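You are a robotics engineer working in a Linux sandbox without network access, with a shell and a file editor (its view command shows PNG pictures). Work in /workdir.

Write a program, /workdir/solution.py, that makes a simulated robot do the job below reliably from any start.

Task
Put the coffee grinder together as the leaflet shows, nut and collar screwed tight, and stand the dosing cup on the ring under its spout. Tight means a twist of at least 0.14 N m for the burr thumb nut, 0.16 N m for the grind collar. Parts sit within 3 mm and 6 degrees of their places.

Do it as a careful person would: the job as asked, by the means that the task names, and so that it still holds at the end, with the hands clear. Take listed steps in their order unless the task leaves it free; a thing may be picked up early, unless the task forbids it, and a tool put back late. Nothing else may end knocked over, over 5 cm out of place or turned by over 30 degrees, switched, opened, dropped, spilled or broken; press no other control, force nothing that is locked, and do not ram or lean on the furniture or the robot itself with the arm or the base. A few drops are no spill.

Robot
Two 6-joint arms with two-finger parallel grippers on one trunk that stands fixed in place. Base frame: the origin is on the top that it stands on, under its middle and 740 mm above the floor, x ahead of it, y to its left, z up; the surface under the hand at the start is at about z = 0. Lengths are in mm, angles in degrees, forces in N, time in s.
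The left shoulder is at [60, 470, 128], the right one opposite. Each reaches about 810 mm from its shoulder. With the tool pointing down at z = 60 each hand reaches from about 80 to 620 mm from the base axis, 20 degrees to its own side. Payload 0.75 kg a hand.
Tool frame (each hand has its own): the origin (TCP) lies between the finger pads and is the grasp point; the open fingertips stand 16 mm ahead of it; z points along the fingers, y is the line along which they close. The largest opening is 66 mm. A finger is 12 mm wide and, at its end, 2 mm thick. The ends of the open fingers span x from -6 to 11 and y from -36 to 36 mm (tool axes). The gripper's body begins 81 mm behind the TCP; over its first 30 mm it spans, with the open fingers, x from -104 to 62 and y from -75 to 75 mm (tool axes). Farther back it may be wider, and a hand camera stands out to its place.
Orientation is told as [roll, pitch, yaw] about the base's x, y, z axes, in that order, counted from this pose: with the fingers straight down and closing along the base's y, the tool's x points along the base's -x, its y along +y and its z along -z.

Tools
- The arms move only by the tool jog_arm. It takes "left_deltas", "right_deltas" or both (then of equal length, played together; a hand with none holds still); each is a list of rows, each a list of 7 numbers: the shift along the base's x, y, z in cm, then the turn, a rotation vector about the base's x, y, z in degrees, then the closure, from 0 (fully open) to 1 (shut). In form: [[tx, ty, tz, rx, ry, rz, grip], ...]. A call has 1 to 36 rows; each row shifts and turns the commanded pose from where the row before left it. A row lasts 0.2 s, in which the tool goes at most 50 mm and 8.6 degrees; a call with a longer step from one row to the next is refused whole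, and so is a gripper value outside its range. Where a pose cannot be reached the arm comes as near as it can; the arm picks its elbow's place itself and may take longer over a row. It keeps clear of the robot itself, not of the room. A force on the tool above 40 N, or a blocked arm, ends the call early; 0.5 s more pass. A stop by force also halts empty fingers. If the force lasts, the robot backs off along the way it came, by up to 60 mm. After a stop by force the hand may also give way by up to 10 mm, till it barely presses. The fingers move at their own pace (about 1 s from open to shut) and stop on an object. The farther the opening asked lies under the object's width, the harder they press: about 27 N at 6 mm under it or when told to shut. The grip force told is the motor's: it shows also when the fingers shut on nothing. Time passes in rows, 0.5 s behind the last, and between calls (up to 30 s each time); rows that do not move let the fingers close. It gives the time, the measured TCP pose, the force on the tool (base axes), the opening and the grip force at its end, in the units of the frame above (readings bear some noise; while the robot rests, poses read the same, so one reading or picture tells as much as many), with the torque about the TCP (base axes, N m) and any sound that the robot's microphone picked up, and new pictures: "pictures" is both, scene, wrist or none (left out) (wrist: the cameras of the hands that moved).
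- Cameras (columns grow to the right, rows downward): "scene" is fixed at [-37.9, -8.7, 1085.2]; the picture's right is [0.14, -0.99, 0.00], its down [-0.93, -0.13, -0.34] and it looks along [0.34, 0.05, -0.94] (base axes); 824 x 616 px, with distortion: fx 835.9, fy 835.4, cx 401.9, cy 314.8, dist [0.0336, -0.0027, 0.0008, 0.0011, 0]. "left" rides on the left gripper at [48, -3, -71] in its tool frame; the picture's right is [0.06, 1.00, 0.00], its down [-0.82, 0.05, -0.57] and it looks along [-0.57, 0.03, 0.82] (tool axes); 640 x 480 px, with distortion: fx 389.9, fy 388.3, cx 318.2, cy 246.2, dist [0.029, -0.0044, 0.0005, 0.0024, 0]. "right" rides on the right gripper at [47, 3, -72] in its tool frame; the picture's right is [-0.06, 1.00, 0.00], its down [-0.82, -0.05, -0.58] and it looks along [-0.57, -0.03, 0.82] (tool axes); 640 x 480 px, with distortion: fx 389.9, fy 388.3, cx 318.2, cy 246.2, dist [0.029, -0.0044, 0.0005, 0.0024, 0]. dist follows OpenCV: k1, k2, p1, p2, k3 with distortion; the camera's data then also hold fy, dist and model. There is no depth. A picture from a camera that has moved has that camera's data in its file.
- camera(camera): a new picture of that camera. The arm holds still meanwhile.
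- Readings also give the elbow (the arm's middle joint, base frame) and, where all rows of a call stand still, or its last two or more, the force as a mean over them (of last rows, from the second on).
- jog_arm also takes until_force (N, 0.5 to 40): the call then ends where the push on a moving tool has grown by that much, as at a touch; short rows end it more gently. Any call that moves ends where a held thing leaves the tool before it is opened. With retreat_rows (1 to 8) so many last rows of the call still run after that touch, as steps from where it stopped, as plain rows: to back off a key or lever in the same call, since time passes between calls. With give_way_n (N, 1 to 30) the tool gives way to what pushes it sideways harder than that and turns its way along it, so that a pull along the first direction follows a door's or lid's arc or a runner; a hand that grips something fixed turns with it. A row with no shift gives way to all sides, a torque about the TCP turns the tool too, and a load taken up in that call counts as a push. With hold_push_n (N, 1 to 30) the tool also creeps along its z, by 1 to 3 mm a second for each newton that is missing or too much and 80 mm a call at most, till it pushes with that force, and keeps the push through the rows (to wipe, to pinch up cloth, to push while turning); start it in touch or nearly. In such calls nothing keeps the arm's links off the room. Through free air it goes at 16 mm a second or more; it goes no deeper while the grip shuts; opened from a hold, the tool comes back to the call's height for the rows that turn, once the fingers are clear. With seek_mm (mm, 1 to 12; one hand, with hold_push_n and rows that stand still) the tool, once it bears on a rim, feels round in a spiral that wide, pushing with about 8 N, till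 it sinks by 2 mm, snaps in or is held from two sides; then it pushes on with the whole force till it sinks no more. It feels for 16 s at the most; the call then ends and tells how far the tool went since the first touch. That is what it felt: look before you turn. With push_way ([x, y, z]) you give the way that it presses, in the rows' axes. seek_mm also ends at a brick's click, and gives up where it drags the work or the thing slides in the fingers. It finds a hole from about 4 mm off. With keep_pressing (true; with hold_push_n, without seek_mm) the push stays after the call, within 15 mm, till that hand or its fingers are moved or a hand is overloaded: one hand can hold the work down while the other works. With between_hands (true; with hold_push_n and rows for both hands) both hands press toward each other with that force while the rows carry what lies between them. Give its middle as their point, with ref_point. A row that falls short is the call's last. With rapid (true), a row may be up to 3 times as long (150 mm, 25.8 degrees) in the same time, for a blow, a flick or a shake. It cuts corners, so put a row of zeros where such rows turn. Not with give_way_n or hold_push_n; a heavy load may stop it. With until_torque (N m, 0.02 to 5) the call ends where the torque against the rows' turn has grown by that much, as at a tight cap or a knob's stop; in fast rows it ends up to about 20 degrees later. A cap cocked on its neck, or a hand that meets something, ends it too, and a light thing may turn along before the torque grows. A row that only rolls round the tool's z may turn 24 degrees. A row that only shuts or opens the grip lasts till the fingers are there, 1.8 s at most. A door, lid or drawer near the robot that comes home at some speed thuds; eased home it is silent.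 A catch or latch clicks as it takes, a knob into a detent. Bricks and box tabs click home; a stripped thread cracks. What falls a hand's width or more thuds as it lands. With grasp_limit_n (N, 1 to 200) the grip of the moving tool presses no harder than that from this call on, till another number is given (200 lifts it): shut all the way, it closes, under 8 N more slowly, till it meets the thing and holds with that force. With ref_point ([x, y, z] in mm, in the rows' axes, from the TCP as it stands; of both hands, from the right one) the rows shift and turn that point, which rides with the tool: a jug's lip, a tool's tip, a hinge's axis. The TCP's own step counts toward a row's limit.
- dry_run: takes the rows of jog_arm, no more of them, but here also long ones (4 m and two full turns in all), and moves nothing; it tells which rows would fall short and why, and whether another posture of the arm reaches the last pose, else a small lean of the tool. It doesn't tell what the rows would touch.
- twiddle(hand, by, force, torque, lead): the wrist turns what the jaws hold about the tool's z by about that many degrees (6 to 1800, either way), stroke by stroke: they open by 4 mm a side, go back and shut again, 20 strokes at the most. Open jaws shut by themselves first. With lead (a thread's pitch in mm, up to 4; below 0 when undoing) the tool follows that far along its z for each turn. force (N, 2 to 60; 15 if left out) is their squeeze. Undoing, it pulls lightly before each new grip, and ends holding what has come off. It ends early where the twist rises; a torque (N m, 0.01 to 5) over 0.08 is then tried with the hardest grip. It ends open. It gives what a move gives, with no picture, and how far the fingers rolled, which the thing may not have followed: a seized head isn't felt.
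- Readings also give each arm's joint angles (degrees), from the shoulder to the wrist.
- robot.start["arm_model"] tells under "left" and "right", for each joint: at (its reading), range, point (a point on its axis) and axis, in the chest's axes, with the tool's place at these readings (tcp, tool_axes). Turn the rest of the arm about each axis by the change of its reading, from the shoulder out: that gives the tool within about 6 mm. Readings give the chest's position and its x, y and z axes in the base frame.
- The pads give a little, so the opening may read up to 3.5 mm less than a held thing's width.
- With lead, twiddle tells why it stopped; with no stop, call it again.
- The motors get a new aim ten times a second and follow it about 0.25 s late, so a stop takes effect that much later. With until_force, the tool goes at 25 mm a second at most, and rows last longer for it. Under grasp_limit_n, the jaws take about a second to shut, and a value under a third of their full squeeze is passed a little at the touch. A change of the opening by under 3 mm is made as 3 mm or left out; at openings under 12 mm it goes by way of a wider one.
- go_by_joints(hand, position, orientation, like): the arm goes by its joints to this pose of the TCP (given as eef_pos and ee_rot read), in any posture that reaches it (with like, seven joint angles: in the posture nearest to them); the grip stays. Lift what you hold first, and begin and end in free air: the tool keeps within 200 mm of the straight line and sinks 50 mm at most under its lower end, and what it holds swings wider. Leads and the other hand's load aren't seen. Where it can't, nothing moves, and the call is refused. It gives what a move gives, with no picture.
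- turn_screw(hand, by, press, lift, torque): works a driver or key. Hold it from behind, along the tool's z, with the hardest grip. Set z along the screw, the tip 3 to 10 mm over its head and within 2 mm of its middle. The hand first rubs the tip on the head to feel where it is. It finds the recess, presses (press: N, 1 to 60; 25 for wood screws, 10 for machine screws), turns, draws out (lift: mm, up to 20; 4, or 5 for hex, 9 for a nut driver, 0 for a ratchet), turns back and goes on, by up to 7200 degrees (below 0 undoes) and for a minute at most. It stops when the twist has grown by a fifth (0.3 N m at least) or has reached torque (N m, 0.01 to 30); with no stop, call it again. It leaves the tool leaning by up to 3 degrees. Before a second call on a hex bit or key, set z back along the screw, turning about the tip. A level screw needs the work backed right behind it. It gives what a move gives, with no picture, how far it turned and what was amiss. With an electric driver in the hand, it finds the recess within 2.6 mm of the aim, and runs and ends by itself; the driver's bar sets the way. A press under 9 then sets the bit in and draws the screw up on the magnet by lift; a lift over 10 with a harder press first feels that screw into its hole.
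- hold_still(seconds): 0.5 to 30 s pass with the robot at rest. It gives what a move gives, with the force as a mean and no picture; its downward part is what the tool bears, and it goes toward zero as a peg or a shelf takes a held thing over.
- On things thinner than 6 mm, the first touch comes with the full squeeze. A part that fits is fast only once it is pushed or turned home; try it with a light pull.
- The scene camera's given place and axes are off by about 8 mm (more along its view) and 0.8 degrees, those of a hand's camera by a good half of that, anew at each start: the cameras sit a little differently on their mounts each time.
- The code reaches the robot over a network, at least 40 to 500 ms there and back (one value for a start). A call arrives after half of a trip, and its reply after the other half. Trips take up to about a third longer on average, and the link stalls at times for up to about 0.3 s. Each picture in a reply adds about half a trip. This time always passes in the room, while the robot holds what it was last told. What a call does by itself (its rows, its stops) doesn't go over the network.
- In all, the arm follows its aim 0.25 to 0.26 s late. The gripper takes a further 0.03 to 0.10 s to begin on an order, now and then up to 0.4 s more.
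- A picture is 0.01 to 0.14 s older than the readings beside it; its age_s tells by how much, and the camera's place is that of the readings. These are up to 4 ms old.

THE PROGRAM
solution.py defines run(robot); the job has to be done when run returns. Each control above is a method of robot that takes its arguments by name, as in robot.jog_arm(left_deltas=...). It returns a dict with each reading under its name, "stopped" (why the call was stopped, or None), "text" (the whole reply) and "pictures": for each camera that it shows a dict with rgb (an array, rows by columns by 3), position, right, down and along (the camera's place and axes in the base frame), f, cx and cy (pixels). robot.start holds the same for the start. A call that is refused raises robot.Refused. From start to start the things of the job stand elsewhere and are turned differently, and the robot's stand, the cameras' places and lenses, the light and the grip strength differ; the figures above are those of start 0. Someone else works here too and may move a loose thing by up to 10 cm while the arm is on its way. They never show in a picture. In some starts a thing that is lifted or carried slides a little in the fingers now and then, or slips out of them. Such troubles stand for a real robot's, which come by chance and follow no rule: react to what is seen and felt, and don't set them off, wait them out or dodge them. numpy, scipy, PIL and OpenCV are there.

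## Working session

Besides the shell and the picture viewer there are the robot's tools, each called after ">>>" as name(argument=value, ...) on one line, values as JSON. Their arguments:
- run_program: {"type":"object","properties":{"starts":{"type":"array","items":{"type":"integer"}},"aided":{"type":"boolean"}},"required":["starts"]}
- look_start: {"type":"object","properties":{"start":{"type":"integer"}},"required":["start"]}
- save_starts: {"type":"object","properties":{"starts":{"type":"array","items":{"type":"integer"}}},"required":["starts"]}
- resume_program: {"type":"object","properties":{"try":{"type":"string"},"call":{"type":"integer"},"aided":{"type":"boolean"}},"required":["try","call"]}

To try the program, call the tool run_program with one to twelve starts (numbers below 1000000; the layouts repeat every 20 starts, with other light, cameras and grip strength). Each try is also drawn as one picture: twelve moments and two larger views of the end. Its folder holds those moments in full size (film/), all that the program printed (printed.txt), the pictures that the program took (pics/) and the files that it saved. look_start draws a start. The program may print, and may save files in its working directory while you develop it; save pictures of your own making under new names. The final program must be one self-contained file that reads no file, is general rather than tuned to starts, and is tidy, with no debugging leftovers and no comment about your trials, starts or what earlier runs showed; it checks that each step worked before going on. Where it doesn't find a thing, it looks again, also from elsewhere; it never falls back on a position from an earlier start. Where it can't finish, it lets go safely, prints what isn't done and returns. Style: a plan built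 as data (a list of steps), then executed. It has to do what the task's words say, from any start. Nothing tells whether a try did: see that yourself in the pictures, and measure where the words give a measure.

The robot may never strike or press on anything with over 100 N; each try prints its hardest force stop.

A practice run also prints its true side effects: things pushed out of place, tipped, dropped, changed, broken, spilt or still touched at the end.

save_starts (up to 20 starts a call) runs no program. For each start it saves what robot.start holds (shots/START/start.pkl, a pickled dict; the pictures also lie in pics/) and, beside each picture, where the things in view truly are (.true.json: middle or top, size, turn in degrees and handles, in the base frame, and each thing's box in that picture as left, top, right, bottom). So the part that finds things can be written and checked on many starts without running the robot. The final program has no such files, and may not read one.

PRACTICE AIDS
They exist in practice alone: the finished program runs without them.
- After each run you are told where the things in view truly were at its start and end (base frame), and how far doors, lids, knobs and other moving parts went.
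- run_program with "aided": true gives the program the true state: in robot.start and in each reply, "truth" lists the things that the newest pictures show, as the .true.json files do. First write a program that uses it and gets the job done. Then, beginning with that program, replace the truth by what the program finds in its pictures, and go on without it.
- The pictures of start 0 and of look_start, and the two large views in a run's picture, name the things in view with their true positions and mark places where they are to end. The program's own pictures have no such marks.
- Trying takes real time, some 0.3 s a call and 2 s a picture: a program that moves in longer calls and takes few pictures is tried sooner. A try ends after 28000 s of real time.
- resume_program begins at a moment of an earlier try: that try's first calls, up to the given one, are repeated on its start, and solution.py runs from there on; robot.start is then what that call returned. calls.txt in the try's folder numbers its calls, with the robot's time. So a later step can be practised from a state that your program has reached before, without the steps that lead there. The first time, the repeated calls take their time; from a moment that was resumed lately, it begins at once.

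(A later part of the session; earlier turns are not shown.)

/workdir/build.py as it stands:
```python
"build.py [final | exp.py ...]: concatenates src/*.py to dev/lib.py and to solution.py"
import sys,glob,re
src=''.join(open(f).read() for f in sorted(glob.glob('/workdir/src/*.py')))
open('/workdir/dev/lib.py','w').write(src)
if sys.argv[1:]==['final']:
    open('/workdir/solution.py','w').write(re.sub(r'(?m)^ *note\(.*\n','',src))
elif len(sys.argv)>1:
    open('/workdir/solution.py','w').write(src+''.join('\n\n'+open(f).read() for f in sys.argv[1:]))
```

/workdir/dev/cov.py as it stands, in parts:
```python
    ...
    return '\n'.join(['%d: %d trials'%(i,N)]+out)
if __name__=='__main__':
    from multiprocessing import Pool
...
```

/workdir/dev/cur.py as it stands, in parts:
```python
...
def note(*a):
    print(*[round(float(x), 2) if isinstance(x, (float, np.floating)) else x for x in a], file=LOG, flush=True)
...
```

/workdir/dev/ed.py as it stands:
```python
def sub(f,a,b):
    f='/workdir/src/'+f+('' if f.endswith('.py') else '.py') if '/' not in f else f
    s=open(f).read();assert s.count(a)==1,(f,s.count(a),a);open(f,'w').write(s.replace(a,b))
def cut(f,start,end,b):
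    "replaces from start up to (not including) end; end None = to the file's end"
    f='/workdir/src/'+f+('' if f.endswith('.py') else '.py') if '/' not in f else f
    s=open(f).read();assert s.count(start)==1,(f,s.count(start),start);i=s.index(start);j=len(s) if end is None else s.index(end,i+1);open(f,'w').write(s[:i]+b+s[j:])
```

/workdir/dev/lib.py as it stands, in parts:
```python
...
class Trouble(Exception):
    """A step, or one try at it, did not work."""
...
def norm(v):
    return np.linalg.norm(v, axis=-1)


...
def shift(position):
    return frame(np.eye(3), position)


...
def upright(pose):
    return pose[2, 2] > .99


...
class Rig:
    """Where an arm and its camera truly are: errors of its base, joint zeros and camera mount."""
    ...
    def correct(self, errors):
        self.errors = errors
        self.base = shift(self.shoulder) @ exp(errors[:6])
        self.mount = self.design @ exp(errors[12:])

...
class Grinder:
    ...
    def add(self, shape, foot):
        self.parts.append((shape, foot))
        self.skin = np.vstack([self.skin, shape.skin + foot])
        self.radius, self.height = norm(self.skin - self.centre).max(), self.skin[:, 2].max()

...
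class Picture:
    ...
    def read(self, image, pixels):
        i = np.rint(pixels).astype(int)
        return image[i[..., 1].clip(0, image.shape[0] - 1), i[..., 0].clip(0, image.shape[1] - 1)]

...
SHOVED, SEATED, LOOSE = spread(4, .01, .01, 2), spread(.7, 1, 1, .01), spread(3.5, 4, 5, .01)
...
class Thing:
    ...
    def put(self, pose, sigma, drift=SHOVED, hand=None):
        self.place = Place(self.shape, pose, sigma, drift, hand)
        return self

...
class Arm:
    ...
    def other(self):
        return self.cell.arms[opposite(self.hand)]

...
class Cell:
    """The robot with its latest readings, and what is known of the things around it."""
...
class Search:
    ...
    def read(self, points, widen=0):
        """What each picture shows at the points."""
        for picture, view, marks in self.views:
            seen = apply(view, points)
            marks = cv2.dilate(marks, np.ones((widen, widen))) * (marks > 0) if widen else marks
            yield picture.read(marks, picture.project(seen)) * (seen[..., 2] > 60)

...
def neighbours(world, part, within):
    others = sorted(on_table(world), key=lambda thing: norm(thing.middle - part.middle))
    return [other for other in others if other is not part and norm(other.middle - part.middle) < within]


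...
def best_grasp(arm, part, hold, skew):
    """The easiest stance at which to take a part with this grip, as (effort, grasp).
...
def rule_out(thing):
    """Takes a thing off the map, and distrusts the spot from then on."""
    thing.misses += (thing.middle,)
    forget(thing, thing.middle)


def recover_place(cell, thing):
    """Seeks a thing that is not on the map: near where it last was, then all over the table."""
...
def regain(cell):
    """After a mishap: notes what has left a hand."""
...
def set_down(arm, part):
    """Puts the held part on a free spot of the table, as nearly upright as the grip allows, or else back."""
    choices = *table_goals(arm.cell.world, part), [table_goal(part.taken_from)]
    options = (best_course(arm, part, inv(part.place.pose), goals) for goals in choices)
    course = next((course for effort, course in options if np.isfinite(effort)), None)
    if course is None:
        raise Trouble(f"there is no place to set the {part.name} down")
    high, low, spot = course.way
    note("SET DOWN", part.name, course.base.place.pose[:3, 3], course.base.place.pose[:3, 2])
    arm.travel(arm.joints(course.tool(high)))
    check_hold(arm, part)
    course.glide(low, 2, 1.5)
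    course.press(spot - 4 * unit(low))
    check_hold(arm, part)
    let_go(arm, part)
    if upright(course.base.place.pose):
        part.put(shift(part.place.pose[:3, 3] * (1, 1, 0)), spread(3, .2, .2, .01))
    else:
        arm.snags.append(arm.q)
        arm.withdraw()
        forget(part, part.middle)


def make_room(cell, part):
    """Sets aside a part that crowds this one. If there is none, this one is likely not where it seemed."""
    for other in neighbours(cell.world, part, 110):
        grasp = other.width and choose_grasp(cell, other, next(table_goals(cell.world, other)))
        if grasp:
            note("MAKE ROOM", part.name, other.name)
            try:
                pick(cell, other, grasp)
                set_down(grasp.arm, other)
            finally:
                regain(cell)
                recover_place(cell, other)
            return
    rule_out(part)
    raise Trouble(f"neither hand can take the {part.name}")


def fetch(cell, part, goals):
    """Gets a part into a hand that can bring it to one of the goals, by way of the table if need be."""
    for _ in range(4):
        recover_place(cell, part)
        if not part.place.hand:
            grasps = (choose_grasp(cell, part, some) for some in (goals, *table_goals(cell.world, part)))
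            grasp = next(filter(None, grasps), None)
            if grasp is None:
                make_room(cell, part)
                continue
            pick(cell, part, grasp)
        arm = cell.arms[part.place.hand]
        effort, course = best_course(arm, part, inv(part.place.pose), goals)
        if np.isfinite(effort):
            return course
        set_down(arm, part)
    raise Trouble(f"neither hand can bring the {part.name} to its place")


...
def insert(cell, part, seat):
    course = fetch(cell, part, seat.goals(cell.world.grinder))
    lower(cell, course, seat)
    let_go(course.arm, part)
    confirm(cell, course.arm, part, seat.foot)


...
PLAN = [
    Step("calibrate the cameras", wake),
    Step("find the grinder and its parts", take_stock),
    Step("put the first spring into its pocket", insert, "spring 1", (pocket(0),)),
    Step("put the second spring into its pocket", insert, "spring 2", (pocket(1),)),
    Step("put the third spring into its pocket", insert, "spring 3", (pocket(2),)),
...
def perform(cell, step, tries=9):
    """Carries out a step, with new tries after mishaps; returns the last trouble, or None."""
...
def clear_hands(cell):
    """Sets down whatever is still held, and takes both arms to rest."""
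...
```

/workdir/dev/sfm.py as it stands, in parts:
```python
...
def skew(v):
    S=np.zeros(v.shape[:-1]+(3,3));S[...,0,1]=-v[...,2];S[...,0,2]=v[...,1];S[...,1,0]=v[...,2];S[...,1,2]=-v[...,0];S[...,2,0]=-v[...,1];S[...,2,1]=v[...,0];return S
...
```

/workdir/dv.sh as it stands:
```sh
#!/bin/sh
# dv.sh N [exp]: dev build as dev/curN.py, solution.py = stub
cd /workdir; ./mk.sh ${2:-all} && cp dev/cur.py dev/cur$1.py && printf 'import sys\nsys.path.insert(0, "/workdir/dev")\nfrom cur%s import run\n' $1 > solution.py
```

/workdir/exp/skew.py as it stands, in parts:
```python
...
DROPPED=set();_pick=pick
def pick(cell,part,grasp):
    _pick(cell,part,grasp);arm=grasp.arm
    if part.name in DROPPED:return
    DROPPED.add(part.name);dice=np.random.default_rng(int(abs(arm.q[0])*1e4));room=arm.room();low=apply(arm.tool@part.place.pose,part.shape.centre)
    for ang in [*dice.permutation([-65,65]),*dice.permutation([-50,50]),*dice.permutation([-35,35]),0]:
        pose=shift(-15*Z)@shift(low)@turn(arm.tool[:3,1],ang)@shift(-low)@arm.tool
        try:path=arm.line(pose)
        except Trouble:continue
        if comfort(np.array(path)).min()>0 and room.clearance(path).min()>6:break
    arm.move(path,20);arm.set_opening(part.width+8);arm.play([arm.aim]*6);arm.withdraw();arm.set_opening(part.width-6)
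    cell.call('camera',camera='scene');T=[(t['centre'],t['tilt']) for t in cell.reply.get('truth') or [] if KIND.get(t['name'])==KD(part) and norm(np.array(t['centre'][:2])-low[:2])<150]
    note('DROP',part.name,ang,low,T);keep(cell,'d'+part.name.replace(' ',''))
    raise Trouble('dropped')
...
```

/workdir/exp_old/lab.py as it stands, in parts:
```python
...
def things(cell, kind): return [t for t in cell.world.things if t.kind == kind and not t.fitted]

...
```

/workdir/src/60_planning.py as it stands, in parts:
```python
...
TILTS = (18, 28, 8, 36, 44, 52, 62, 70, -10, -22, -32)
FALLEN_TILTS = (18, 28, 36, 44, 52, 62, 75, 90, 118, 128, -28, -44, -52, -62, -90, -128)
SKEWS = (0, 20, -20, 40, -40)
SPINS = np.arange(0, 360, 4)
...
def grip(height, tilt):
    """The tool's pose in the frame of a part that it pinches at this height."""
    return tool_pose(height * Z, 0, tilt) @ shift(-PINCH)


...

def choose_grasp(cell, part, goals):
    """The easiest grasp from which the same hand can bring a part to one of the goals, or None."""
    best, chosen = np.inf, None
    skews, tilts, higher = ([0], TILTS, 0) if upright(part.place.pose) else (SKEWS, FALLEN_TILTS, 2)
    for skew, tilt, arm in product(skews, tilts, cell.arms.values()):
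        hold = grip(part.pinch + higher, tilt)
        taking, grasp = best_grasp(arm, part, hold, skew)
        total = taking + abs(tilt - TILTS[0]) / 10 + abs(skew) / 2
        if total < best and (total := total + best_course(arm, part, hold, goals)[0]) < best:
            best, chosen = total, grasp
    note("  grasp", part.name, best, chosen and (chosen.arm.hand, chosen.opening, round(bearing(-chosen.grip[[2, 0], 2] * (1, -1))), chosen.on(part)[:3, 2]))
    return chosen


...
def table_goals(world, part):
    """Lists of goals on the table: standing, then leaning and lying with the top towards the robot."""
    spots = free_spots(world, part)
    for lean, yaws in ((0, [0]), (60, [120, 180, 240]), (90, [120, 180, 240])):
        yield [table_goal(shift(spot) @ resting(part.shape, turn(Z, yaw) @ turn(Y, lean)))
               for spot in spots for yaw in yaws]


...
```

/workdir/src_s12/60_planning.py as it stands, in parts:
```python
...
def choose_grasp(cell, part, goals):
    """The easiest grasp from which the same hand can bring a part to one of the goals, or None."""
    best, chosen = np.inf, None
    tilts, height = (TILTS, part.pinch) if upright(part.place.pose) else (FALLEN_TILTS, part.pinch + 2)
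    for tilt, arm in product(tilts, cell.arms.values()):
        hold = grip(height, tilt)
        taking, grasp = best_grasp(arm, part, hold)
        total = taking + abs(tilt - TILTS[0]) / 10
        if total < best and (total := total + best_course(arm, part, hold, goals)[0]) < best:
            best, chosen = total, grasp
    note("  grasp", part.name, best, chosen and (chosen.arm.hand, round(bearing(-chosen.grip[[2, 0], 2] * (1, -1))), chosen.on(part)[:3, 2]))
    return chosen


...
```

```bash
cd /workdir && cat > /tmp/e.py <<'E'
import sys;sys.path.insert(0,'/workdir/dev')
from ed import *
sub('60_planning','SKEWS = (0, 20, -20, 40, -40)','SKEWS = (20, -20, 40, -40)')
sub('60_planning','def choose_grasp(cell, part, goals):','def choose_grasp(cell, part, goals, skews=(0,)):')
sub('60_planning','''    skews, tilts, higher = ([0], TILTS, 0) if upright(part.place.pose) else (SKEWS, FALLEN_TILTS, 2)
''','''    tilts, height = (TILTS, part.pinch) if upright(part.place.pose) else (FALLEN_TILTS, part.pinch + 2)
''')
sub('60_planning','hold = grip(part.pinch + higher, tilt)','hold = grip(height, tilt)')
cut('70_skills','def make_room(','def fetch(','''def set_aside(cell, part, goals, skews=(0,)):
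    """Moves a part to a clear spot, and keeps it on the map; tells whether a hand could take it."""
    grasp = choose_grasp(cell, part, goals, skews)
    if grasp:
        note("MAKE ROOM", part.name, skews, grasp.opening - part.width - 18)
        try:
            pick(cell, part, grasp)
            set_down(grasp.arm, part)
        finally:
            regain(cell)
            recover_place(cell, part)
    return bool(grasp)


def make_room(cell, part):
    """Sets aside a part that no square grip reaches, by taking it askew, or else a part that crowds it.

    If neither can be done, the part is likely not where it seemed.
    """
    world = cell.world
    moves = [(part, goals, SKEWS) for goals in table_goals(world, part) if not upright(part.place.pose)]
    moves += [(other, next(table_goals(world, other))) for other in neighbours(world, part, 110) if other.width]
    if not any(set_aside(cell, *move) for move in moves):
        rule_out(part)
        raise Trouble(f"neither hand can take the {part.name}")


''')
E
python3 /tmp/e.py; python3 - <<'E'
s=open('/workdir/exp/topple.py').read();s=s[:s.index('def go(')]
s=s.replace("if part.name in DROPPED:return","if part.name in DROPPED or part.name not in FORCED:return")
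s+='''_choose=choose_grasp;FORCED={'spring 1','spring 2','spring 3','cone burr'};_aside=set_aside
def choose_grasp(cell,part,goals,skews=(0,)):
    "no square grasp for a toppled part until it has been set aside once"
    if part.name in FORCED and skews==(0,) and not upright(part.place.pose):return None
    return _choose(cell,part,goals,skews)
def set_aside(cell,part,goals,skews=(0,)):
    done=_aside(cell,part,goals,skews)
    if done:FORCED.discard(part.name)
    return done
def go(rec):
    cell=Cell(rec);T=cell.world.things
    for step in PLAN[:6]:
        trouble=perform(cell,step)
        if trouble:print("Not done",step.task,trouble);clear_hands(cell)
    clear_hands(cell)
'''
open('/workdir/exp/skew.py','w').write(s)
E
./dv.sh 61 skew; sed -n '/^def best_grasp/,/^def free_spots/p' src/60_planning.py
```

```text
def best_grasp(arm, part, hold, skew):
    """The easiest stance at which to take a part with this grip, as (effort, grasp).

    A fallen part may be taken askew; the pads then turn it on the table as they close.
    """
    pose, pivot = part.place.pose, shift(apply(hold, PINCH))
    ends = part.shape.ends[:1 if upright(pose) else None]
    stances = np.concatenate([end @ pivot @ turn((pose @ end)[2, :3], skew) @ inv(pivot) @ SPUN for end in ends])
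    poses, opening = off_table(pose @ stances @ hold), min(part.width + 18 + abs(skew) / 3, FULL_OPENING)
    efforts = effort(arm, planning_room(arm, part, opening),
                     [poses @ shift(-back * Z) for back in (0, 12, BACK, 60)] + [shift(LIFT * Z) @ poses])
    grasp = Grasp(arm, stances[efforts.argmin()], hold, opening)
    grazes = skew and part.shape.distance(apply(grasp.stance @ hold, finger_points(opening))).min() < 2
    return np.inf if grazes else efforts.min(), grasp


def best_course(arm, part, hold, goals):
    """The easiest goal and spin for a part that is held with this grip, as (effort, course)."""
    room, options = planning_room(arm, part, part.width + 7), [(np.inf, None)]
    for goal in goals:
        ending = efforts_round(arm, room, goal.base, goal.way[-1:], hold)
        efforts = np.mean([np.roll(ending, k) for k in range(1 + goal.twist // SPINS[1])], axis=0)
        if np.isfinite(efforts).any():
            efforts = (efforts + efforts_round(arm, room, goal.base, goal.way, hold)) / 2
            options.append((efforts.min(), Course(arm, part, goal.base, goal.way, SPINS[efforts.argmin()])))
    return min(options, key=itemgetter(0))


def choose_grasp(cell, part, goals, skews=(0,)):
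    """The easiest grasp from which the same hand can bring a part to one of the goals, or None."""
    best, chosen = np.inf, None
    tilts, height = (TILTS, part.pinch) if upright(part.place.pose) else (FALLEN_TILTS, part.pinch + 2)
    for skew, tilt, arm in product(skews, tilts, cell.arms.values()):
        hold = grip(height, tilt)
        taking, grasp = best_grasp(arm, part, hold, skew)
        total = taking + abs(tilt - TILTS[0]) / 10 + abs(skew) / 2
        if total < best and (total := total + best_course(arm, part, hold, goals)[0]) < best:
            best, chosen = total, grasp
    note("  grasp", part.name, best, chosen and (chosen.arm.hand, chosen.opening, round(bearing(-chosen.grip[[2, 0], 2] * (1, -1))), chosen.on(part)[:3, 2]))
    return chosen


def free_spots(world, part):
```

>>> run_program(starts=[261,263,265,267,269,270,275,288], aided=true)

```text
start 261: the program ran to its end; ended at 1138 s after 553 calls; force stops 0; side effects: none; picture: runs/054_start261/film.png
truly, at the start (base frame, mm): coffee grinder middle [305.0, -6.0, 85.0], turned -28.0 degrees; burr spring middle [294.0, 322.0, 13.0], turned -25.0 degrees; burr spring middle [272.0, 194.0, 13.0], turned -6.0 degrees; burr spring middle [136.0, 216.0, 13.0], turned 62.0 degrees; cone burr middle [161.0, 25.0, 17.0], turned -107.0 degrees; ring burr middle [52.0, 301.0, 15.0], turned 162.0 degrees; bean hopper middle [313.0, -330.0, 34.0], turned 167.0 degrees; hopper lid middle [259.0, -241.0, 14.0], turned -22.0 degrees; dosing cup middle [130.0, -288.0, 29.0], turned -30.0 degrees; burr thumb nut middle [384.0, 170.0, 8.0], turned 177.0 degrees; grind collar middle [498.0, -146.0, 26.0], turned -133.0 degrees; spring block middle [320.0, 225.0, 8.0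], turned -90.0 degrees; grinder leaflet middle [551.0, 272.0, 133.0], turned -86.0 degrees
truly, at the end (base frame, mm): coffee grinder middle [305.0, -6.0, 85.0], turned -28.0 degrees; burr spring middle [295.0, 18.0, 146.0], turned 117.0 degrees; burr spring middle [331.0, -2.0, 146.0], turned -113.0 degrees; burr spring middle [330.0, 39.0, 146.0], turned 69.0 degrees; cone burr middle [319.0, 18.0, 144.0], turned -17.0 degrees; ring burr middle [52.0, 301.0, 15.0], turned 162.0 degrees; bean hopper middle [313.0, -330.0, 34.0], turned 167.0 degrees; hopper lid middle [259.0, -241.0, 14.0], turned -22.0 degrees; dosing cup middle [130.0, -288.0, 29.0], turned -30.0 degrees; burr thumb nut middle [384.0, 170.0, 8.0], turned 177.0 degrees; grind collar middle [498.0, -146.0, 26.0], turned -133.0 degrees; spring block middle [320.0, 225.0, 8.0], turned -90.0 degrees; grinder leaflet middle [551.0, 272.0, 133.0], turned -86.0 degrees

start 263: the program ran to its end; ended at 972 s after 527 calls; force stops 0; side effects: none; picture: runs/054_start263/film.png
truly, at the start (base frame, mm): coffee grinder middle [284.0, -73.0, 85.0], turned 89.0 degrees; burr spring middle [201.0, 145.0, 13.0], turned -70.0 degrees; burr spring middle [313.0, 63.0, 13.0], turned -62.0 degrees; burr spring middle [427.0, -77.0, 13.0], turned 118.0 degrees; cone burr middle [346.0, 128.0, 17.0], turned -64.0 degrees; ring burr middle [268.0, 253.0, 15.0], turned 108.0 degrees; bean hopper middle [408.0, -328.0, 34.0], turned -88.0 degrees; hopper lid middle [198.0, -262.0, 14.0], turned -58.0 degrees; dosing cup middle [206.0, 87.0, 29.0], turned -11.0 degrees; burr thumb nut middle [279.0, 102.0, 8.0], turned -136.0 degrees; grind collar middle [515.0, -58.0, 26.0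], turned -37.0 degrees; spring block middle [420.0, 225.0, 8.0], turned -90.0 degrees
truly, at the end (base frame, mm): coffee grinder middle [284.0, -73.0, 85.0], turned 89.0 degrees; burr spring middle [268.0, -93.0, 146.0], turned -149.0 degrees; burr spring middle [269.0, -52.0, 146.0], turned 167.0 degrees; burr spring middle [232.0, -72.0, 146.0], turned 90.0 degrees; cone burr middle [256.0, -72.0, 144.0], turned -175.0 degrees; ring burr middle [268.0, 253.0, 15.0], turned 108.0 degrees; bean hopper middle [408.0, -328.0, 34.0], turned -88.0 degrees; hopper lid middle [198.0, -262.0, 14.0], turned -58.0 degrees; dosing cup middle [206.0, 87.0, 29.0], turned -11.0 degrees; burr thumb nut middle [279.0, 102.0, 8.0], turned -136.0 degrees; grind collar middle [515.0, -58.0, 26.0], turned -37.0 degrees; spring block middle [420.0, 225.0, 8.0], turned -90.0 degrees

start 265: the program ran to its end; ended at 1163 s after 609 calls; force stops 0; side effects: none; picture: runs/054_start265/film.png
truly, at the start (base frame, mm): coffee grinder middle [307.0, 47.0, 85.0], turned -89.0 degrees; burr spring middle [470.0, 117.0, 13.0], turned 57.0 degrees; burr spring middle [501.0, 138.0, 13.0], turned 99.0 degrees; burr spring middle [344.0, 175.0, 13.0], turned -84.0 degrees; cone burr middle [291.0, 498.0, 17.0], turned 132.0 degrees; ring burr middle [393.0, 450.0, 15.0], turned -32.0 degrees; bean hopper middle [443.0, -147.0, 34.0], turned -16.0 degrees; dosing cup middle [259.0, -266.0, 29.0], turned -135.0 degrees; burr thumb nut middle [480.0, 325.0, 8.0], turned -12.0 degrees; grind collar middle [484.0, -3.0, 26.0], turned -61.0 degrees; spring block middle [420.0, 275.0, 8.0], turned -90.0 degrees; grinder leaflet middle [632.0, 393.0, 133.0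], turned -88.0 degrees
truly, at the end (base frame, mm): coffee grinder middle [307.0, 47.0, 85.0], turned -89.0 degrees; burr spring middle [359.0, 48.0, 146.0], turned -167.0 degrees; burr spring middle [322.0, 69.0, 146.0], turned -110.0 degrees; burr spring middle [323.0, 27.0, 146.0], turned -75.0 degrees; cone burr middle [335.0, 48.0, 144.0], turned 173.0 degrees; ring burr middle [393.0, 450.0, 15.0], turned -32.0 degrees; bean hopper middle [443.0, -147.0, 34.0], turned -16.0 degrees; hopper lid middle [433.0, -255.0, 14.0], turned 11.0 degrees; dosing cup middle [259.0, -266.0, 29.0], turned -135.0 degrees; burr thumb nut middle [480.0, 325.0, 8.0], turned -12.0 degrees; grind collar middle [484.0, -3.0, 26.0], turned -61.0 degrees; spring block middle [420.0, 275.0, 8.0], turned -90.0 degrees

start 267: the program ran to its end; ended at 2153 s after 1108 calls; force stops 0; side effects: none; picture: runs/054_start267/film.png
truly, at the start (base frame, mm): coffee grinder middle [236.0, 122.0, 85.0], turned -83.0 degrees; burr spring middle [351.0, 1.0, 13.0], turned 18.0 degrees; burr spring middle [263.0, 412.0, 13.0], turned -123.0 degrees; cone burr middle [403.0, 187.0, 17.0], turned -165.0 degrees; ring burr middle [255.0, 509.0, 15.0], turned 93.0 degrees; bean hopper middle [296.0, -283.0, 34.0], turned -1.0 degrees; hopper lid middle [390.0, -142.0, 14.0], turned 74.0 degrees; dosing cup middle [459.0, 21.0, 29.0], turned 126.0 degrees; burr thumb nut middle [232.0, 295.0, 8.0], turned 71.0 degrees; grind collar middle [274.0, -130.0, 26.0], turned -81.0 degrees; spring block middle [320.0, 325.0, 8.0], turned -90.0 degrees; grinder leaflet middle [555.0, 370.0, 133.0], turned -91.0 degrees
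truly, at the end (base frame, mm): coffee grinder middle [236.0, 122.0, 85.0], turned -83.0 degrees; burr spring middle [255.0, 103.0, 146.0], turned 92.0 degrees; burr spring middle [280.0, 500.0, 5.0], turned -61.0 degrees; burr spring middle [250.0, 145.0, 146.0], turned 3.0 degrees; cone burr middle [264.0, 125.0, 144.0], turned -18.0 degrees; ring burr middle [255.0, 509.0, 15.0], turned 93.0 degrees; bean hopper middle [296.0, -283.0, 34.0], turned -1.0 degrees; hopper lid middle [390.0, -140.0, 14.0], turned 73.0 degrees; dosing cup middle [459.0, 21.0, 29.0], turned 126.0 degrees; burr thumb nut middle [232.0, 295.0, 8.0], turned 71.0 degrees; grind collar middle [274.0, -130.0, 26.0], turned -81.0 degrees; spring block middle [320.0, 325.0, 8.0], turned -90.0 degrees; grinder leaflet middle [555.0, 370.0, 133.0], turned -91.0 degrees
Not done put the first spring into its pocket the spring 1 is nowhere to be seen

start 269: the program ran to its end; ended at 1172 s after 579 calls; force stops 0; side effects: none; picture: runs/054_start269/film.png
truly, at the start (base frame, mm): coffee grinder middle [235.0, -11.0, 85.0], turned 95.0 degrees; burr spring middle [112.0, 265.0, 13.0], turned 3.0 degrees; burr spring middle [265.0, 233.0, 13.0], turned 158.0 degrees; burr spring middle [188.0, 134.0, 13.0], turned 52.0 degrees; cone burr middle [331.0, 399.0, 17.0], turned 170.0 degrees; ring burr middle [237.0, 317.0, 15.0], turned 59.0 degrees; bean hopper middle [233.0, -412.0, 34.0], turned 39.0 degrees; hopper lid middle [171.0, -186.0, 14.0], turned 61.0 degrees; dosing cup middle [-2.0, -136.0, 29.0], turned -59.0 degrees; burr thumb nut middle [243.0, 142.0, 8.0], turned 48.0 degrees; grind collar middle [318.0, -164.0, 26.0], turned -167.0 degrees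; spring block middle [320.0, 225.0, 8.0], turned -90.0 degrees; grinder leaflet middle [517.0, 329.0, 133.0], turned -94.0 degrees
truly, at the end (base frame, mm): coffee grinder middle [235.0, -11.0, 85.0], turned 95.0 degrees; burr spring middle [217.0, 8.0, 146.0], turned 37.0 degrees; burr spring middle [184.0, -16.0, 146.0], turned 114.0 degrees; burr spring middle [222.0, -33.0, 146.0], turned 121.0 degrees; cone burr middle [208.0, -14.0, 144.0], turned 100.0 degrees; ring burr middle [237.0, 317.0, 15.0], turned 59.0 degrees; bean hopper middle [233.0, -412.0, 34.0], turned 39.0 degrees; hopper lid middle [171.0, -186.0, 14.0], turned 61.0 degrees; dosing cup middle [-2.0, -136.0, 29.0], turned -59.0 degrees; burr thumb nut middle [243.0, 142.0, 8.0], turned 48.0 degrees; grind collar middle [318.0, -164.0, 26.0], turned -167.0 degrees; spring block middle [320.0, 225.0, 8.0], turned -90.0 degrees; grinder leaflet middle [517.0, 329.0, 133.0], turned -94.0 degrees

start 270: the program ran to its end; ended at 1200 s after 656 calls; force stops 0; side effects: none; picture: runs/054_start270/film.png
truly, at the start (base frame, mm): coffee grinder middle [362.0, 50.0, 85.0], turned -90.0 degrees; burr spring middle [389.0, -56.0, 13.0], turned -175.0 degrees; burr spring middle [348.0, 169.0, 13.0], turned 47.0 degrees; cone burr middle [178.0, 98.0, 17.0], turned -175.0 degrees; ring burr middle [400.0, 471.0, 15.0], turned -56.0 degrees; bean hopper middle [192.0, -174.0, 34.0], turned -176.0 degrees; hopper lid middle [338.0, -152.0, 14.0], turned -56.0 degrees; dosing cup middle [366.0, -334.0, 29.0], turned -29.0 degrees; burr thumb nut middle [474.0, 247.0, 8.0], turned 154.0 degrees; grind collar middle [508.0, -82.0, 26.0], turned -9.0 degrees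; spring block middle [420.0, 275.0, 8.0], turned -90.0 degrees
truly, at the end (base frame, mm): coffee grinder middle [362.0, 50.0, 85.0], turned -90.0 degrees; burr spring middle [378.0, 71.0, 146.0], turned 110.0 degrees; burr spring middle [414.0, 50.0, 146.0], turned -84.0 degrees; burr spring middle [378.0, 29.0, 146.0], turned -126.0 degrees; cone burr middle [390.0, 50.0, 144.0], turned -16.0 degrees; ring burr middle [400.0, 471.0, 15.0], turned -56.0 degrees; bean hopper middle [192.0, -174.0, 34.0], turned -176.0 degrees; hopper lid middle [338.0, -152.0, 14.0], turned -56.0 degrees; dosing cup middle [366.0, -334.0, 29.0], turned -29.0 degrees; burr thumb nut middle [474.0, 247.0, 8.0], turned 154.0 degrees; grind collar middle [508.0, -82.0, 26.0], turned -9.0 degrees; spring block middle [420.0, 275.0, 8.0], turned -90.0 degrees

start 275: the program ran to its end; ended at 1018 s after 546 calls; force stops 0; side effects: none; picture: runs/054_start275/film.png
truly, at the start (base frame, mm): coffee grinder middle [241.0, -151.0, 85.0], turned -75.0 degrees; burr spring middle [314.0, 224.0, 13.0], turned -35.0 degrees; burr spring middle [342.0, 125.0, 13.0], turned 92.0 degrees; burr spring middle [357.0, 284.0, 13.0], turned -156.0 degrees; ring burr middle [458.0, 37.0, 15.0], turned -68.0 degrees; bean hopper middle [462.0, -235.0, 34.0], turned 96.0 degrees; hopper lid middle [230.0, -304.0, 14.0], turned -173.0 degrees; dosing cup middle [427.0, -135.0, 29.0], turned -180.0 degrees; burr thumb nut middle [351.0, 1.0, 8.0], turned 79.0 degrees; grind collar middle [335.0, -365.0, 26.0], turned -19.0 degrees; spring block middle [420.0, 175.0, 8.0], turned -90.0 degrees; grinder leaflet middle [579.0, 310.0, 133.0], turned -91.0 degrees
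truly, at the end (base frame, mm): coffee grinder middle [241.0, -151.0, 85.0], turned -75.0 degrees; burr spring middle [292.0, -138.0, 146.0], turned -39.0 degrees; burr spring middle [252.0, -127.0, 146.0], turned -128.0 degrees; burr spring middle [262.0, -167.0, 146.0], turned 116.0 degrees; cone burr middle [269.0, -144.0, 144.0], turned 101.0 degrees; ring burr middle [458.0, 37.0, 15.0], turned -68.0 degrees; bean hopper middle [462.0, -235.0, 34.0], turned 96.0 degrees; hopper lid middle [230.0, -304.0, 14.0], turned -173.0 degrees; dosing cup middle [427.0, -135.0, 29.0], turned -180.0 degrees; burr thumb nut middle [351.0, 1.0, 8.0], turned 79.0 degrees; grind collar middle [335.0, -365.0, 26.0], turned -19.0 degrees; grinder leaflet middle [579.0, 310.0, 133.0], turned -91.0 degrees; spring block middle [420.0, 174.0, 8.0], turned -90.0 degrees

start 288: the program ran to its end; ended at 1043 s after 569 calls; force stops 0; side effects: none; picture: runs/054_start288/film.png
truly, at the start (base frame, mm): coffee grinder middle [281.0, 126.0, 85.0], turned -99.0 degrees; burr spring middle [131.0, 157.0, 13.0], turned -73.0 degrees; burr spring middle [420.0, 255.0, 13.0], turned 22.0 degrees; burr spring middle [245.0, 251.0, 13.0], turned 69.0 degrees; cone burr middle [455.0, 39.0, 17.0], turned 112.0 degrees; ring burr middle [219.0, 335.0, 15.0], turned 49.0 degrees; bean hopper middle [473.0, -166.0, 34.0], turned -17.0 degrees; hopper lid middle [192.0, -186.0, 14.0], turned -132.0 degrees; dosing cup middle [336.0, -13.0, 29.0], turned 95.0 degrees; burr thumb nut middle [310.0, -83.0, 8.0], turned 39.0 degrees; grind collar middle [335.0, -178.0, 26.0], turned 108.0 degrees; spring block middle [370.0, 325.0, 8.0], turned -90.0 degrees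; grinder leaflet middle [592.0, 385.0, 133.0], turned -88.0 degrees
truly, at the end (base frame, mm): coffee grinder middle [281.0, 126.0, 85.0], turned -99.0 degrees; burr spring middle [332.0, 118.0, 146.0], turned -134.0 degrees; burr spring middle [293.0, 103.0, 146.0], turned -45.0 degrees; burr spring middle [300.0, 144.0, 146.0], turned 65.0 degrees; cone burr middle [308.0, 122.0, 144.0], turned -143.0 degrees; ring burr middle [219.0, 335.0, 15.0], turned 49.0 degrees; bean hopper middle [473.0, -166.0, 34.0], turned -17.0 degrees; hopper lid middle [192.0, -186.0, 14.0], turned -132.0 degrees; dosing cup middle [231.0, -14.0, 29.0], turned 106.0 degrees; burr thumb nut middle [310.0, -83.0, 8.0], turned 39.0 degrees; grind collar middle [335.0, -178.0, 26.0], turned 108.0 degrees; spring block middle [367.0, 333.0, 8.0], turned -89.0 degrees; grinder leaflet middle [592.0, 385.0, 133.0], turned -88.0 degrees
```

```bash
cd /workdir && cp dev/final_e.py solution.py; for s in 261 263 265 267 269 270 275 288; do echo "== $s: $(grep -h "DROP\|TROUBLE\|SET DOWN\|MAKE ROOM" runs/054_start$s/log.txt | grep -v dropped | sed 's/ \[.*//;s/TROUBLE/T:/;s/(20, -20, 40, -40)/askew/;s/MAKE ROOM/MR/;s/SET DOWN/SD/;s/spring /s/;s/cone burr/cone/' | tr '\n' ';')"; done; grep -n "DROP\|TROUBLE\|SET DOWN\|MAKE ROOM\|FOUND\|FORGET\|^  grip" runs/054_start267/log.txt | sed -n '10,60p' | cut -c1-200
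```

```text
== 261: DROP s1 65;MR s1 askew 6.67;SD s1;DROP s2 65;MR s2 askew 6.67;SD s2;DROP s3 0;MR s3 askew 6.67;SD s3;DROP cone 50;MR cone askew 6.67;SD cone;
== 263: DROP s1 -50;MR s1 askew 6.67;SD s1;DROP s2 0;MR s2 askew 6.67;SD s2;DROP s3 0;MR s3 askew 6.67;SD s3;DROP cone 50;MR cone askew 6.67;SD cone;
== 265: DROP s1 0;MR s1 askew 6.67;T: things have been moved near the s1 ;MR s1 askew 6.67;SD s1;MR s2 askew 13.33;DROP s2 -35;MR s2 askew 13.33;SD s2;DROP s3 0;MR s3 askew 6.67;SD s3;DROP cone 65;MR cone askew 6.67;SD cone;
== 267: DROP s1 65;T: the s1 is nowhere to be seen ;T: the s1 is nowhere to be seen ;T: the s1 is nowhere to be seen ;T: the s1 is nowhere to be seen ;T: the s1 is nowhere to be seen ;T: the s1 is nowhere to be seen ;T: the s1 is nowhere to be seen ;T: the s1 is nowhere to be seen ;DROP s2 65;MR s2 askew 6.67;SD s2;DROP s3 0;MR s3 askew 6.67;SD s3;DROP cone 0;MR cone askew 6.67;SD cone;T: the left arm stopped: out of reach ;
== 269: DROP s1 65;MR s1 askew 6.67;SD s1;DROP s2 0;MR s2 askew 6.67;SD s2;T: things have been moved near the s3 ;T: things have been moved near the s3 ;DROP s3 65;MR s3 askew 6.67;SD s3;DROP cone 35;
== 270: DROP s1 -35;MR s1 askew 6.67;SD s1;T: neither hand can take the s2 ;T: neither hand can take the s2 ;T: neither hand can take the s2 ;T: neither hand can take the s2 ;T: neither hand can take the s2 ;DROP s2 0;T: neither hand can take the s2 ;DROP s3 0;MR s3 askew 6.67;SD s3;T: the left arm stopped: stopped in row 4 (left hand): the held thing left the tool; the commanded pose is now the measured one ;MR s3 askew 6.67;SD s3;DROP cone 50;MR cone askew 6.67;SD cone;
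== 275: DROP s1 65;MR s1 askew 6.67;SD s1;DROP s2 0;MR s2 askew 6.67;T: the s2 is not where it was ;MR s2 askew 6.67;SD s2;T: the s3 is not where it was ;MR s3 askew 6.67;DROP s3 -65;MR s3 askew 6.67;SD s3;DROP cone 0;
== 288: DROP s1 65;MR s1 askew 6.67;SD s1;DROP s2 0;DROP s3 35;MR s3 askew 6.67;SD s3;T: the left arm stopped: stopped in row 9 (left hand): the held thing left the tool; the commanded pose is now the measured one ;DROP cone 0;MR cup (0,) -6;SD cup;MR cone askew 6.67;SD cone;
85:TROUBLE the spring 1 is nowhere to be seen 
87:TROUBLE the spring 1 is nowhere to be seen 
89:TROUBLE the spring 1 is nowhere to be seen 
103:  grip 8.6 27.3 T: inG true [ -83.1 -180.    13. ] est [ -84.7 -180.9   12.6] tilt 1 yaw 146.0
106:DROP spring 2 65 [ 76.18 183.54  56.86] [([79.0, 133.0, 5.0], 90)]
108:TROUBLE dropped 
110:  FORGET spring 2 [ 92.19 161.38  93.3 ]
124:  FOUND spring 2 [ 81.3  130.18   5.15] [-0.08  1.    0.  ] T: inG true [ -30.1 -182.5    5. ] est [ -29.9 -183.1    5.7] tilt 90 yaw -174.0
126:MAKE ROOM spring 2 (20, -20, 40, -40) 6.67
137:  grip 8.6 26.7 T: inG true [ -30.7 -179.4    5. ] est [ -31.2 -183.5    5.8] tilt 90 yaw -155.0
140:SET DOWN spring 2 [ 165. -210.    0.] [0. 0. 1.]
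157:  grip 8.6 26.7 T: est-true [ 3.6 -1.8 -0.1] tilt 0 yaw -16.0
197:  grip 8.6 27.1 T: inG true [133.2  72.5  13. ] est [135.3  70.8  11.9] tilt 0 yaw 18.0
200:DROP spring 3 0 [355.12   0.19  56.25] [([365.0, -14.0, 5.0], 90)]
202:TROUBLE dropped 
204:  FORGET spring 3 [355.92   0.31  47.08]
216:  FOUND spring 3 [368.73 -15.36   5.03] [-0.63  0.78  0.  ] T: inG true [150.7  83.5   5. ] est [152.4  82.5   4.2] tilt 90 yaw 40.0
218:MAKE ROOM spring 3 (20, -20, 40, -40) 6.67
229:  grip 8.6 26.3 T: inG true [149.   85.7   5. ] est [151.2  81.3   4.2] tilt 90 yaw 20.0
232:SET DOWN spring 3 [240. -15.   0.] [0. 0. 1.]
248:  grip 8.6 26.7 T: inG true [133.  -44.3  13. ] est [134.3 -44.9  12.6] tilt 0 yaw 91.0
288:  grip 17.2 27.0 T: inG true [-43.  146.5  17. ] est [-43.  145.8  16.1] tilt 0 yaw -165.0
291:DROP cone burr 0 [405.47 185.18  60.3 ] [([392.0, 144.0, 11.0], 98)]
293:TROUBLE dropped 
295:  FORGET cone burr [404.54 183.82  54.27]
312:  FOUND cone burr [394.03 143.66  11.27] [-0.25 -0.96 -0.13] T: inG true [ -2.8 129.5  11. ] est [ -2.4 128.8  10.3] tilt 98 yaw 160.0
316:MAKE ROOM cone burr (20, -20, 40, -40) 6.67
328:  grip 16.8 26.6 T: inG true [ -1.3 133.4  11. ] est [ -2.7 128.9  10.7] tilt 98 yaw 142.0
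331:SET DOWN cone burr [177.9  -45.    12.77] [-1.  0.  0.]
336:  FORGET cone burr [160.83 -45.03  12.82]
354:  FOUND cone burr [160.06 -44.37  10.92] [-0.99 -0.   -0.13] T: inG true [ 155.1 -126.6   11. ] est [ 153.2 -128.    11.1] tilt 98 yaw 88.0
363:TROUBLE the left arm stopped: out of reach 
377:  grip 16.8 26.7 T: inG true [ 155.1 -126.6   11. ] est [ 153.4 -128.    11.6] tilt 97 yaw 89.0
```

```bash
cd /workdir && awk '/second spring/{f=1} f' runs/054_start270/log.txt | grep -v "follow\|same\|grasp spring 2 inf\|settle\|press" | head -70 | cut -c1-210; head -30 runs/054_start270/log.txt | grep -i "FOUND" | cut -c1-200
```

```text
== put the second spring into its pocket t 334.9
  FORGET spring 2 [544.35  60.57  12.84]
TROUBLE neither hand can take the spring 2 
== put the second spring into its pocket t 334.9
     spring 2 0.53 [545.16  59.5    0.  ] [0. 0. 1.] 0.83 1
     spring 2 0.39 [542.14  56.21   4.99] [0.87 0.5  0.  ] 0.73 0
     spring 2 0.39 [544.19  53.54   4.99] [0.71 0.71 0.  ] 0.75 0
     spring 2 0.39 [555.27  41.51   4.99] [-0.5   0.87  0.  ] 0.81 1
     spring 2 0.39 [559.94  46.05   4.99] [-0.71  0.71  0.  ] 0.81 1
     spring 2 0.39 [563.48  49.22   4.99] [-0.87  0.5   0.  ] 0.82 0
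     spring 2 0.39 [564.77  52.83   4.99] [-0.97  0.26  0.  ] 0.8 0
     spring 2 0.14 [562.26  69.97   4.99] [-0.5   0.87  0.  ] 0.69 0
     spring 2 0.14 [561.43  69.02   4.99] [-0.71  0.71  0.  ] 0.7 0
     spring 2 0.14 [563.27  71.31   4.99] [-0.97  0.26  0.  ] 0.69 0
     spring 2 0.52 [544.16  60.5    0.  ] [0. 0. 1.] 0.95 1
     spring 2 0.51 [545.49  41.44   4.99] [0. 1. 0.] 1.01 1
     spring 2 0.51 [549.33  40.38   4.99] [-0.26  0.97  0.  ] 1.01 1
     spring 2 0.51 [554.93  42.17   4.99] [-0.5   0.87  0.  ] 1.01 1
  FOUND spring 2 [546.08  53.3    5.04] [-0.2   0.98  0.  ] T: inG true [-15. 151.  13.] est [ -6.7 151.8   4.3] tilt 0 yaw 61.0
  FORGET spring 2 [546.08  53.3    5.04]
TROUBLE neither hand can take the spring 2 
== put the second spring into its pocket t 370.0
     spring 2 0.56 [545.16  60.5    0.  ] [0. 0. 1.] 0.84 2
     spring 2 0.44 [545.19  54.04   4.99] [0.71 0.71 0.  ] 0.83 0
     spring 2 0.44 [546.36  51.99   4.99] [0.5  0.87 0.  ] 0.83 2
     spring 2 0.44 [556.77  46.5    4.99] [-0.5   0.87  0.  ] 0.81 2
     spring 2 0.44 [559.44  45.55   4.99] [-0.71  0.71  0.  ] 0.81 2
     spring 2 0.44 [562.98  49.72   4.99] [-0.87  0.5   0.  ] 0.82 2
     spring 2 0.44 [564.77  55.33   4.99] [-0.97  0.26  0.  ] 0.81 2
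     spring 2 0.18 [546.85  69.35   4.99] [0.71 0.71 0.  ] 0.72 0
     spring 2 0.18 [559.93  67.8    4.99] [-0.5   0.87  0.  ] 0.69 0
     spring 2 0.18 [565.1   71.35   4.99] [-0.71  0.71  0.  ] 0.71 0
     spring 2 0.18 [564.65  70.53   4.99] [-0.87  0.5   0.  ] 0.7 0
     spring 2 0.18 [565.94  71.64   4.99] [-0.97  0.26  0.  ] 0.7 0
     spring 2 0.56 [544.16  59.     0.  ] [0. 0. 1.] 0.93 2
     spring 2 0.17 [547.49  37.7    0.  ] [0. 0. 1.] 0.73 0
     spring 2 0.37 [544.99  36.62   4.99] [0. 1. 0.] 0.89 1
     spring 2 0.37 [550.33  38.55   4.99] [-0.26  0.97  0.  ] 0.91 1
     spring 2 0.37 [553.14  22.64   4.99] [0. 1. 0.] 0.89 0
     spring 2 0.37 [556.98  25.07   4.99] [-0.26  0.97  0.  ] 0.92 0
     spring 2 0.37 [556.1   27.86   4.99] [-0.5   0.87  0.  ] 0.76 0
     spring 2 0.3 [539.33  51.1    4.99] [0. 1. 0.] 0.86 1
     spring 2 0.3 [544.67  56.53   4.99] [-0.26  0.97  0.  ] 0.88 1
  FOUND spring 2 [546.84  46.79   4.94] [-0.17  0.99 -0.  ] T: inG true [-15. 151.  13.] est [ -0.6 152.4   4.2] tilt 0 yaw 61.0
  FORGET spring 2 [546.84  46.79   4.94]
TROUBLE neither hand can take the spring 2 
== put the second spring into its pocket t 407.6
     spring 2 0.55 [544.66  60.     0.  ] [0. 0. 1.] 0.82 2
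     spring 2 0.43 [545.19  53.04   4.99] [0.71 0.71 0.  ] 0.8 0
     spring 2 0.17 [564.93  72.85   4.99] [-0.71  0.71  0.  ] 0.7 0
     spring 2 0.17 [566.98  75.52   4.99] [-0.87  0.5   0.  ] 0.7 0
     spring 2 0.17 [568.27  73.64   4.99] [-0.97  0.26  0.  ] 0.71 0
     spring 2 0.57 [544.16  59.     0.  ] [0. 0. 1.] 0.9 2
     spring 2 0.4 [547.65  33.95   4.99] [0. 1. 0.] 0.9 2
     spring 2 0.4 [551.49  35.89   4.99] [-0.26  0.97  0.  ] 0.9 2
     spring 2 0.35 [540.33  45.44   4.99] [0. 1. 0.] 0.88 2
     spring 2 0.35 [539.17  49.37   4.99] [-0.26  0.97  0.  ] 0.9 1
  FOUND spring 2 [546.1   50.65   5.02] [-0.16  0.99  0.  ] T: inG true [-15. 151.  13.] est [ -4.2 151.7   4.3] tilt 0 yaw 61.0
  FORGET spring 2 [546.1   50.65   5.02]
TROUBLE neither hand can take the spring 2 
== put the second spring into its pocket t 446.6
     spring 2 0.52 [545.65  60.5    0.  ] [0. 0. 1.] 0.81 2
     spring 2 0.44 [544.69  53.04   4.99] [0.71 0.71 0.  ] 0.82 1
     spring 2 0.44 [545.86  50.99   4.99] [0.5  0.87 0.  ] 0.85 2
     spring 2 0.18 [547.35  69.35   4.99] [0.71 0.71 0.  ] 0.69 0
     spring 2 0.18 [557.43  65.81   4.99] [-0.5   0.87  0.  ] 0.71 0
     spring 2 0.18 [566.15  75.02   4.99] [-0.87  0.5   0.  ] 0.71 0
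     spring 2 0.18 [547.49  40.2    0.  ] [0. 0. 1.] 0.71 1
     spring 2 0.36 [534.18  45.38   4.99] [-0.26  0.97  0.  ] 0.89 0
  FOUND spring 2 [545.74  51.     5.03] [-0.15  0.99  0.  ] T: inG true [-15. 151.  13.] est [ -4.4 151.5   4.3] tilt 0 yaw 61.0
```

```bash
cd /workdir && ls runs/054_start270/*.pkl; grep -n "grasp spring 2" runs/054_start270/log.txt | grep -v inf | cut -c1-160;  grep -n "FOUND" runs/054_start270/log.txt | head -16 | cut -c1-170; for r in runs/*start{10,30,50,110,170,210,230}; do [ -f $r/log.txt ] && echo $r $(grep -h "grasp spring" $r/log.txt | head -5 | cut -c1-90 | tr '\n' ';'); done 2>/dev/null | tail -8
```

```text
runs/054_start270/dconeburr.pkl
runs/054_start270/dspring1.pkl
runs/054_start270/dspring2.pkl
runs/054_start270/dspring3.pkl
runs/054_start270/log.pkl
220:  grasp spring 2 17.5 ('left', 27.6, 36, array([-0.07, -0.58, -0.81]))
277:  grasp spring 2 11.11 ('left', 27.6, 28, array([ 0.11, -0.46, -0.88]))
66:  FOUND spring 1 [392.55 -69.9    5.08] [-0.06  1.    0.  ] T: inG true [114.  -1.   5.] est [116.   -1.8   4.7] tilt 90 yaw -175.0
145:  FOUND spring 2 [546.08  53.3    5.04] [-0.2   0.98  0.  ] T: inG true [-15. 151.  13.] est [ -6.7 151.8   4.3] tilt 0 yaw 61.0
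173:  FOUND spring 2 [546.84  46.79   4.94] [-0.17  0.99 -0.  ] T: inG true [-15. 151.  13.] est [ -0.6 152.4   4.2] tilt 0 yaw 61.0
190:  FOUND spring 2 [546.1   50.65   5.02] [-0.16  0.99  0.  ] T: inG true [-15. 151.  13.] est [ -4.2 151.7   4.3] tilt 0 yaw 61.0
205:  FOUND spring 2 [545.74  51.     5.03] [-0.15  0.99  0.  ] T: inG true [-15. 151.  13.] est [ -4.4 151.5   4.3] tilt 0 yaw 61.0
219:  FOUND spring 2 [545.01  59.29  12.89] [-0.  0.  1.] T: inG true [-15. 151.  13.] est [-12.9 150.8  12.2] tilt 0 yaw 61.0
254:  FOUND spring 2 [570.78  44.21   5.01] [-0.41  0.91  0.  ] T: inG true [ -8. 173.  13.] est [  2.2 176.6   4.2] tilt 0 yaw 61.0
276:  FOUND spring 2 [567.05  53.5   12.91] [-0.  0.  1.] T: inG true [ -8. 173.  13.] est [ -7.1 172.9  12.1] tilt 0 yaw 61.0
347:  FOUND spring 3 [370.96 182.08   5.05] [0.7  0.71 0.  ] T: inG true [-137.  -23.    5.] est [-136.2  -23.     4.8] tilt 90 yaw 136.0
374:  FOUND spring 3 [274.21 180.38   5.03] [-0.99  0.15 -0.  ] T: inG true [-135. -122.    5.] est [-134.5 -119.7    5.1] tilt 90 yaw 81.0
468:  FOUND cone burr [185.1   69.8   11.15] [ 0.24 -0.96 -0.13] T: inG true [ -24. -209.   11.] est [ -22.6 -209.1   11.4] tilt 98 yaw -166.0
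runs/026_start30
runs/032_start50 grasp spring 1 19.35 ('left', 36, np.int64(264)); grasp spring 2 11.33 ('right', 36, np.int64(92)); grasp spring 2 5.63 ('left', 18, np.int64(284)); grasp spring 3 6.96 ('left', 18, np.int64(312));
runs/039_start110 grasp spring 1 19.41 ('left', 36, array([-0.07, -0.58, -0.81])); grasp spring 1 6.99 ('left', 18, array([ 0.07, -0.3 , -0.95])); grasp spring 2 5.49 ('left', 18, array([ 0.2 , -0.23, -0.95])); grasp spring 3 7.7 ('right', 28, array([ 0.29, 0.37, -0.88]));
```

```bash
cd /workdir && python3 build.py && cp dev/lib.py dev/lib_cov.py && cd dev && cat > cov5.py <<'E'
"offline: how often is a part at its start place ungraspable, with other rig errors and map errors?"
from cov import *
def takeable(c,p):
    return any(np.isfinite(best_grasp(a,p,grip(p.pinch,t),0)[0]) for t in TILTS for a in c.arms.values())
def one(i,N=12):
    c=world(i);W=c.world;dice=np.random.default_rng(i);out=[]
    for st in PLAN[2:]:
        p=W.things[st.part];home=p.place.pose;bad=0;direct=0
        for k in range(N):
            for r in W.rigs.values():r.correct(dice.normal(size=18)*Rig.SIGMA*1.1)
            p.put(shift(np.r_[dice.normal(size=2)*2.5,0])@home,SEATED)
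            bad+=not takeable(c,p)
        if bad:out.append('%s (%d,%d) %d/%d near %s'%(p.name,*home[:2,3],bad,N,[(o.name,round(float(norm(o.middle-p.middle)))) for o in neighbours(W,p,110)]))
        if st.skill is not stand_cup:
            d=st.details[0];W.grinder.shape.add(p.shape,d.foot if st.skill is insert else d.end*Z);del W.things[p.name]
    return '%d: %s'%(i,out)
if __name__=='__main__':
    from multiprocessing import Pool
    for l in Pool(2).imap(one,[int(a) for a in sys.argv[1:]] or range(20,40)):print(l,flush=True)
E
time timeout 570 python3 cov5.py
```

```text
20: []
21: []
22: []
23: []
24: []
25: []
26: []
27: []
28: []
29: []
30: ['spring 1 (543,59) 2/12 near []']
31: []
32: []
33: []
34: []
35: []
36: []
37: []
38: []
39: []
real	0m58.477s
user	1m43.895s
sys	0m6.181s
```

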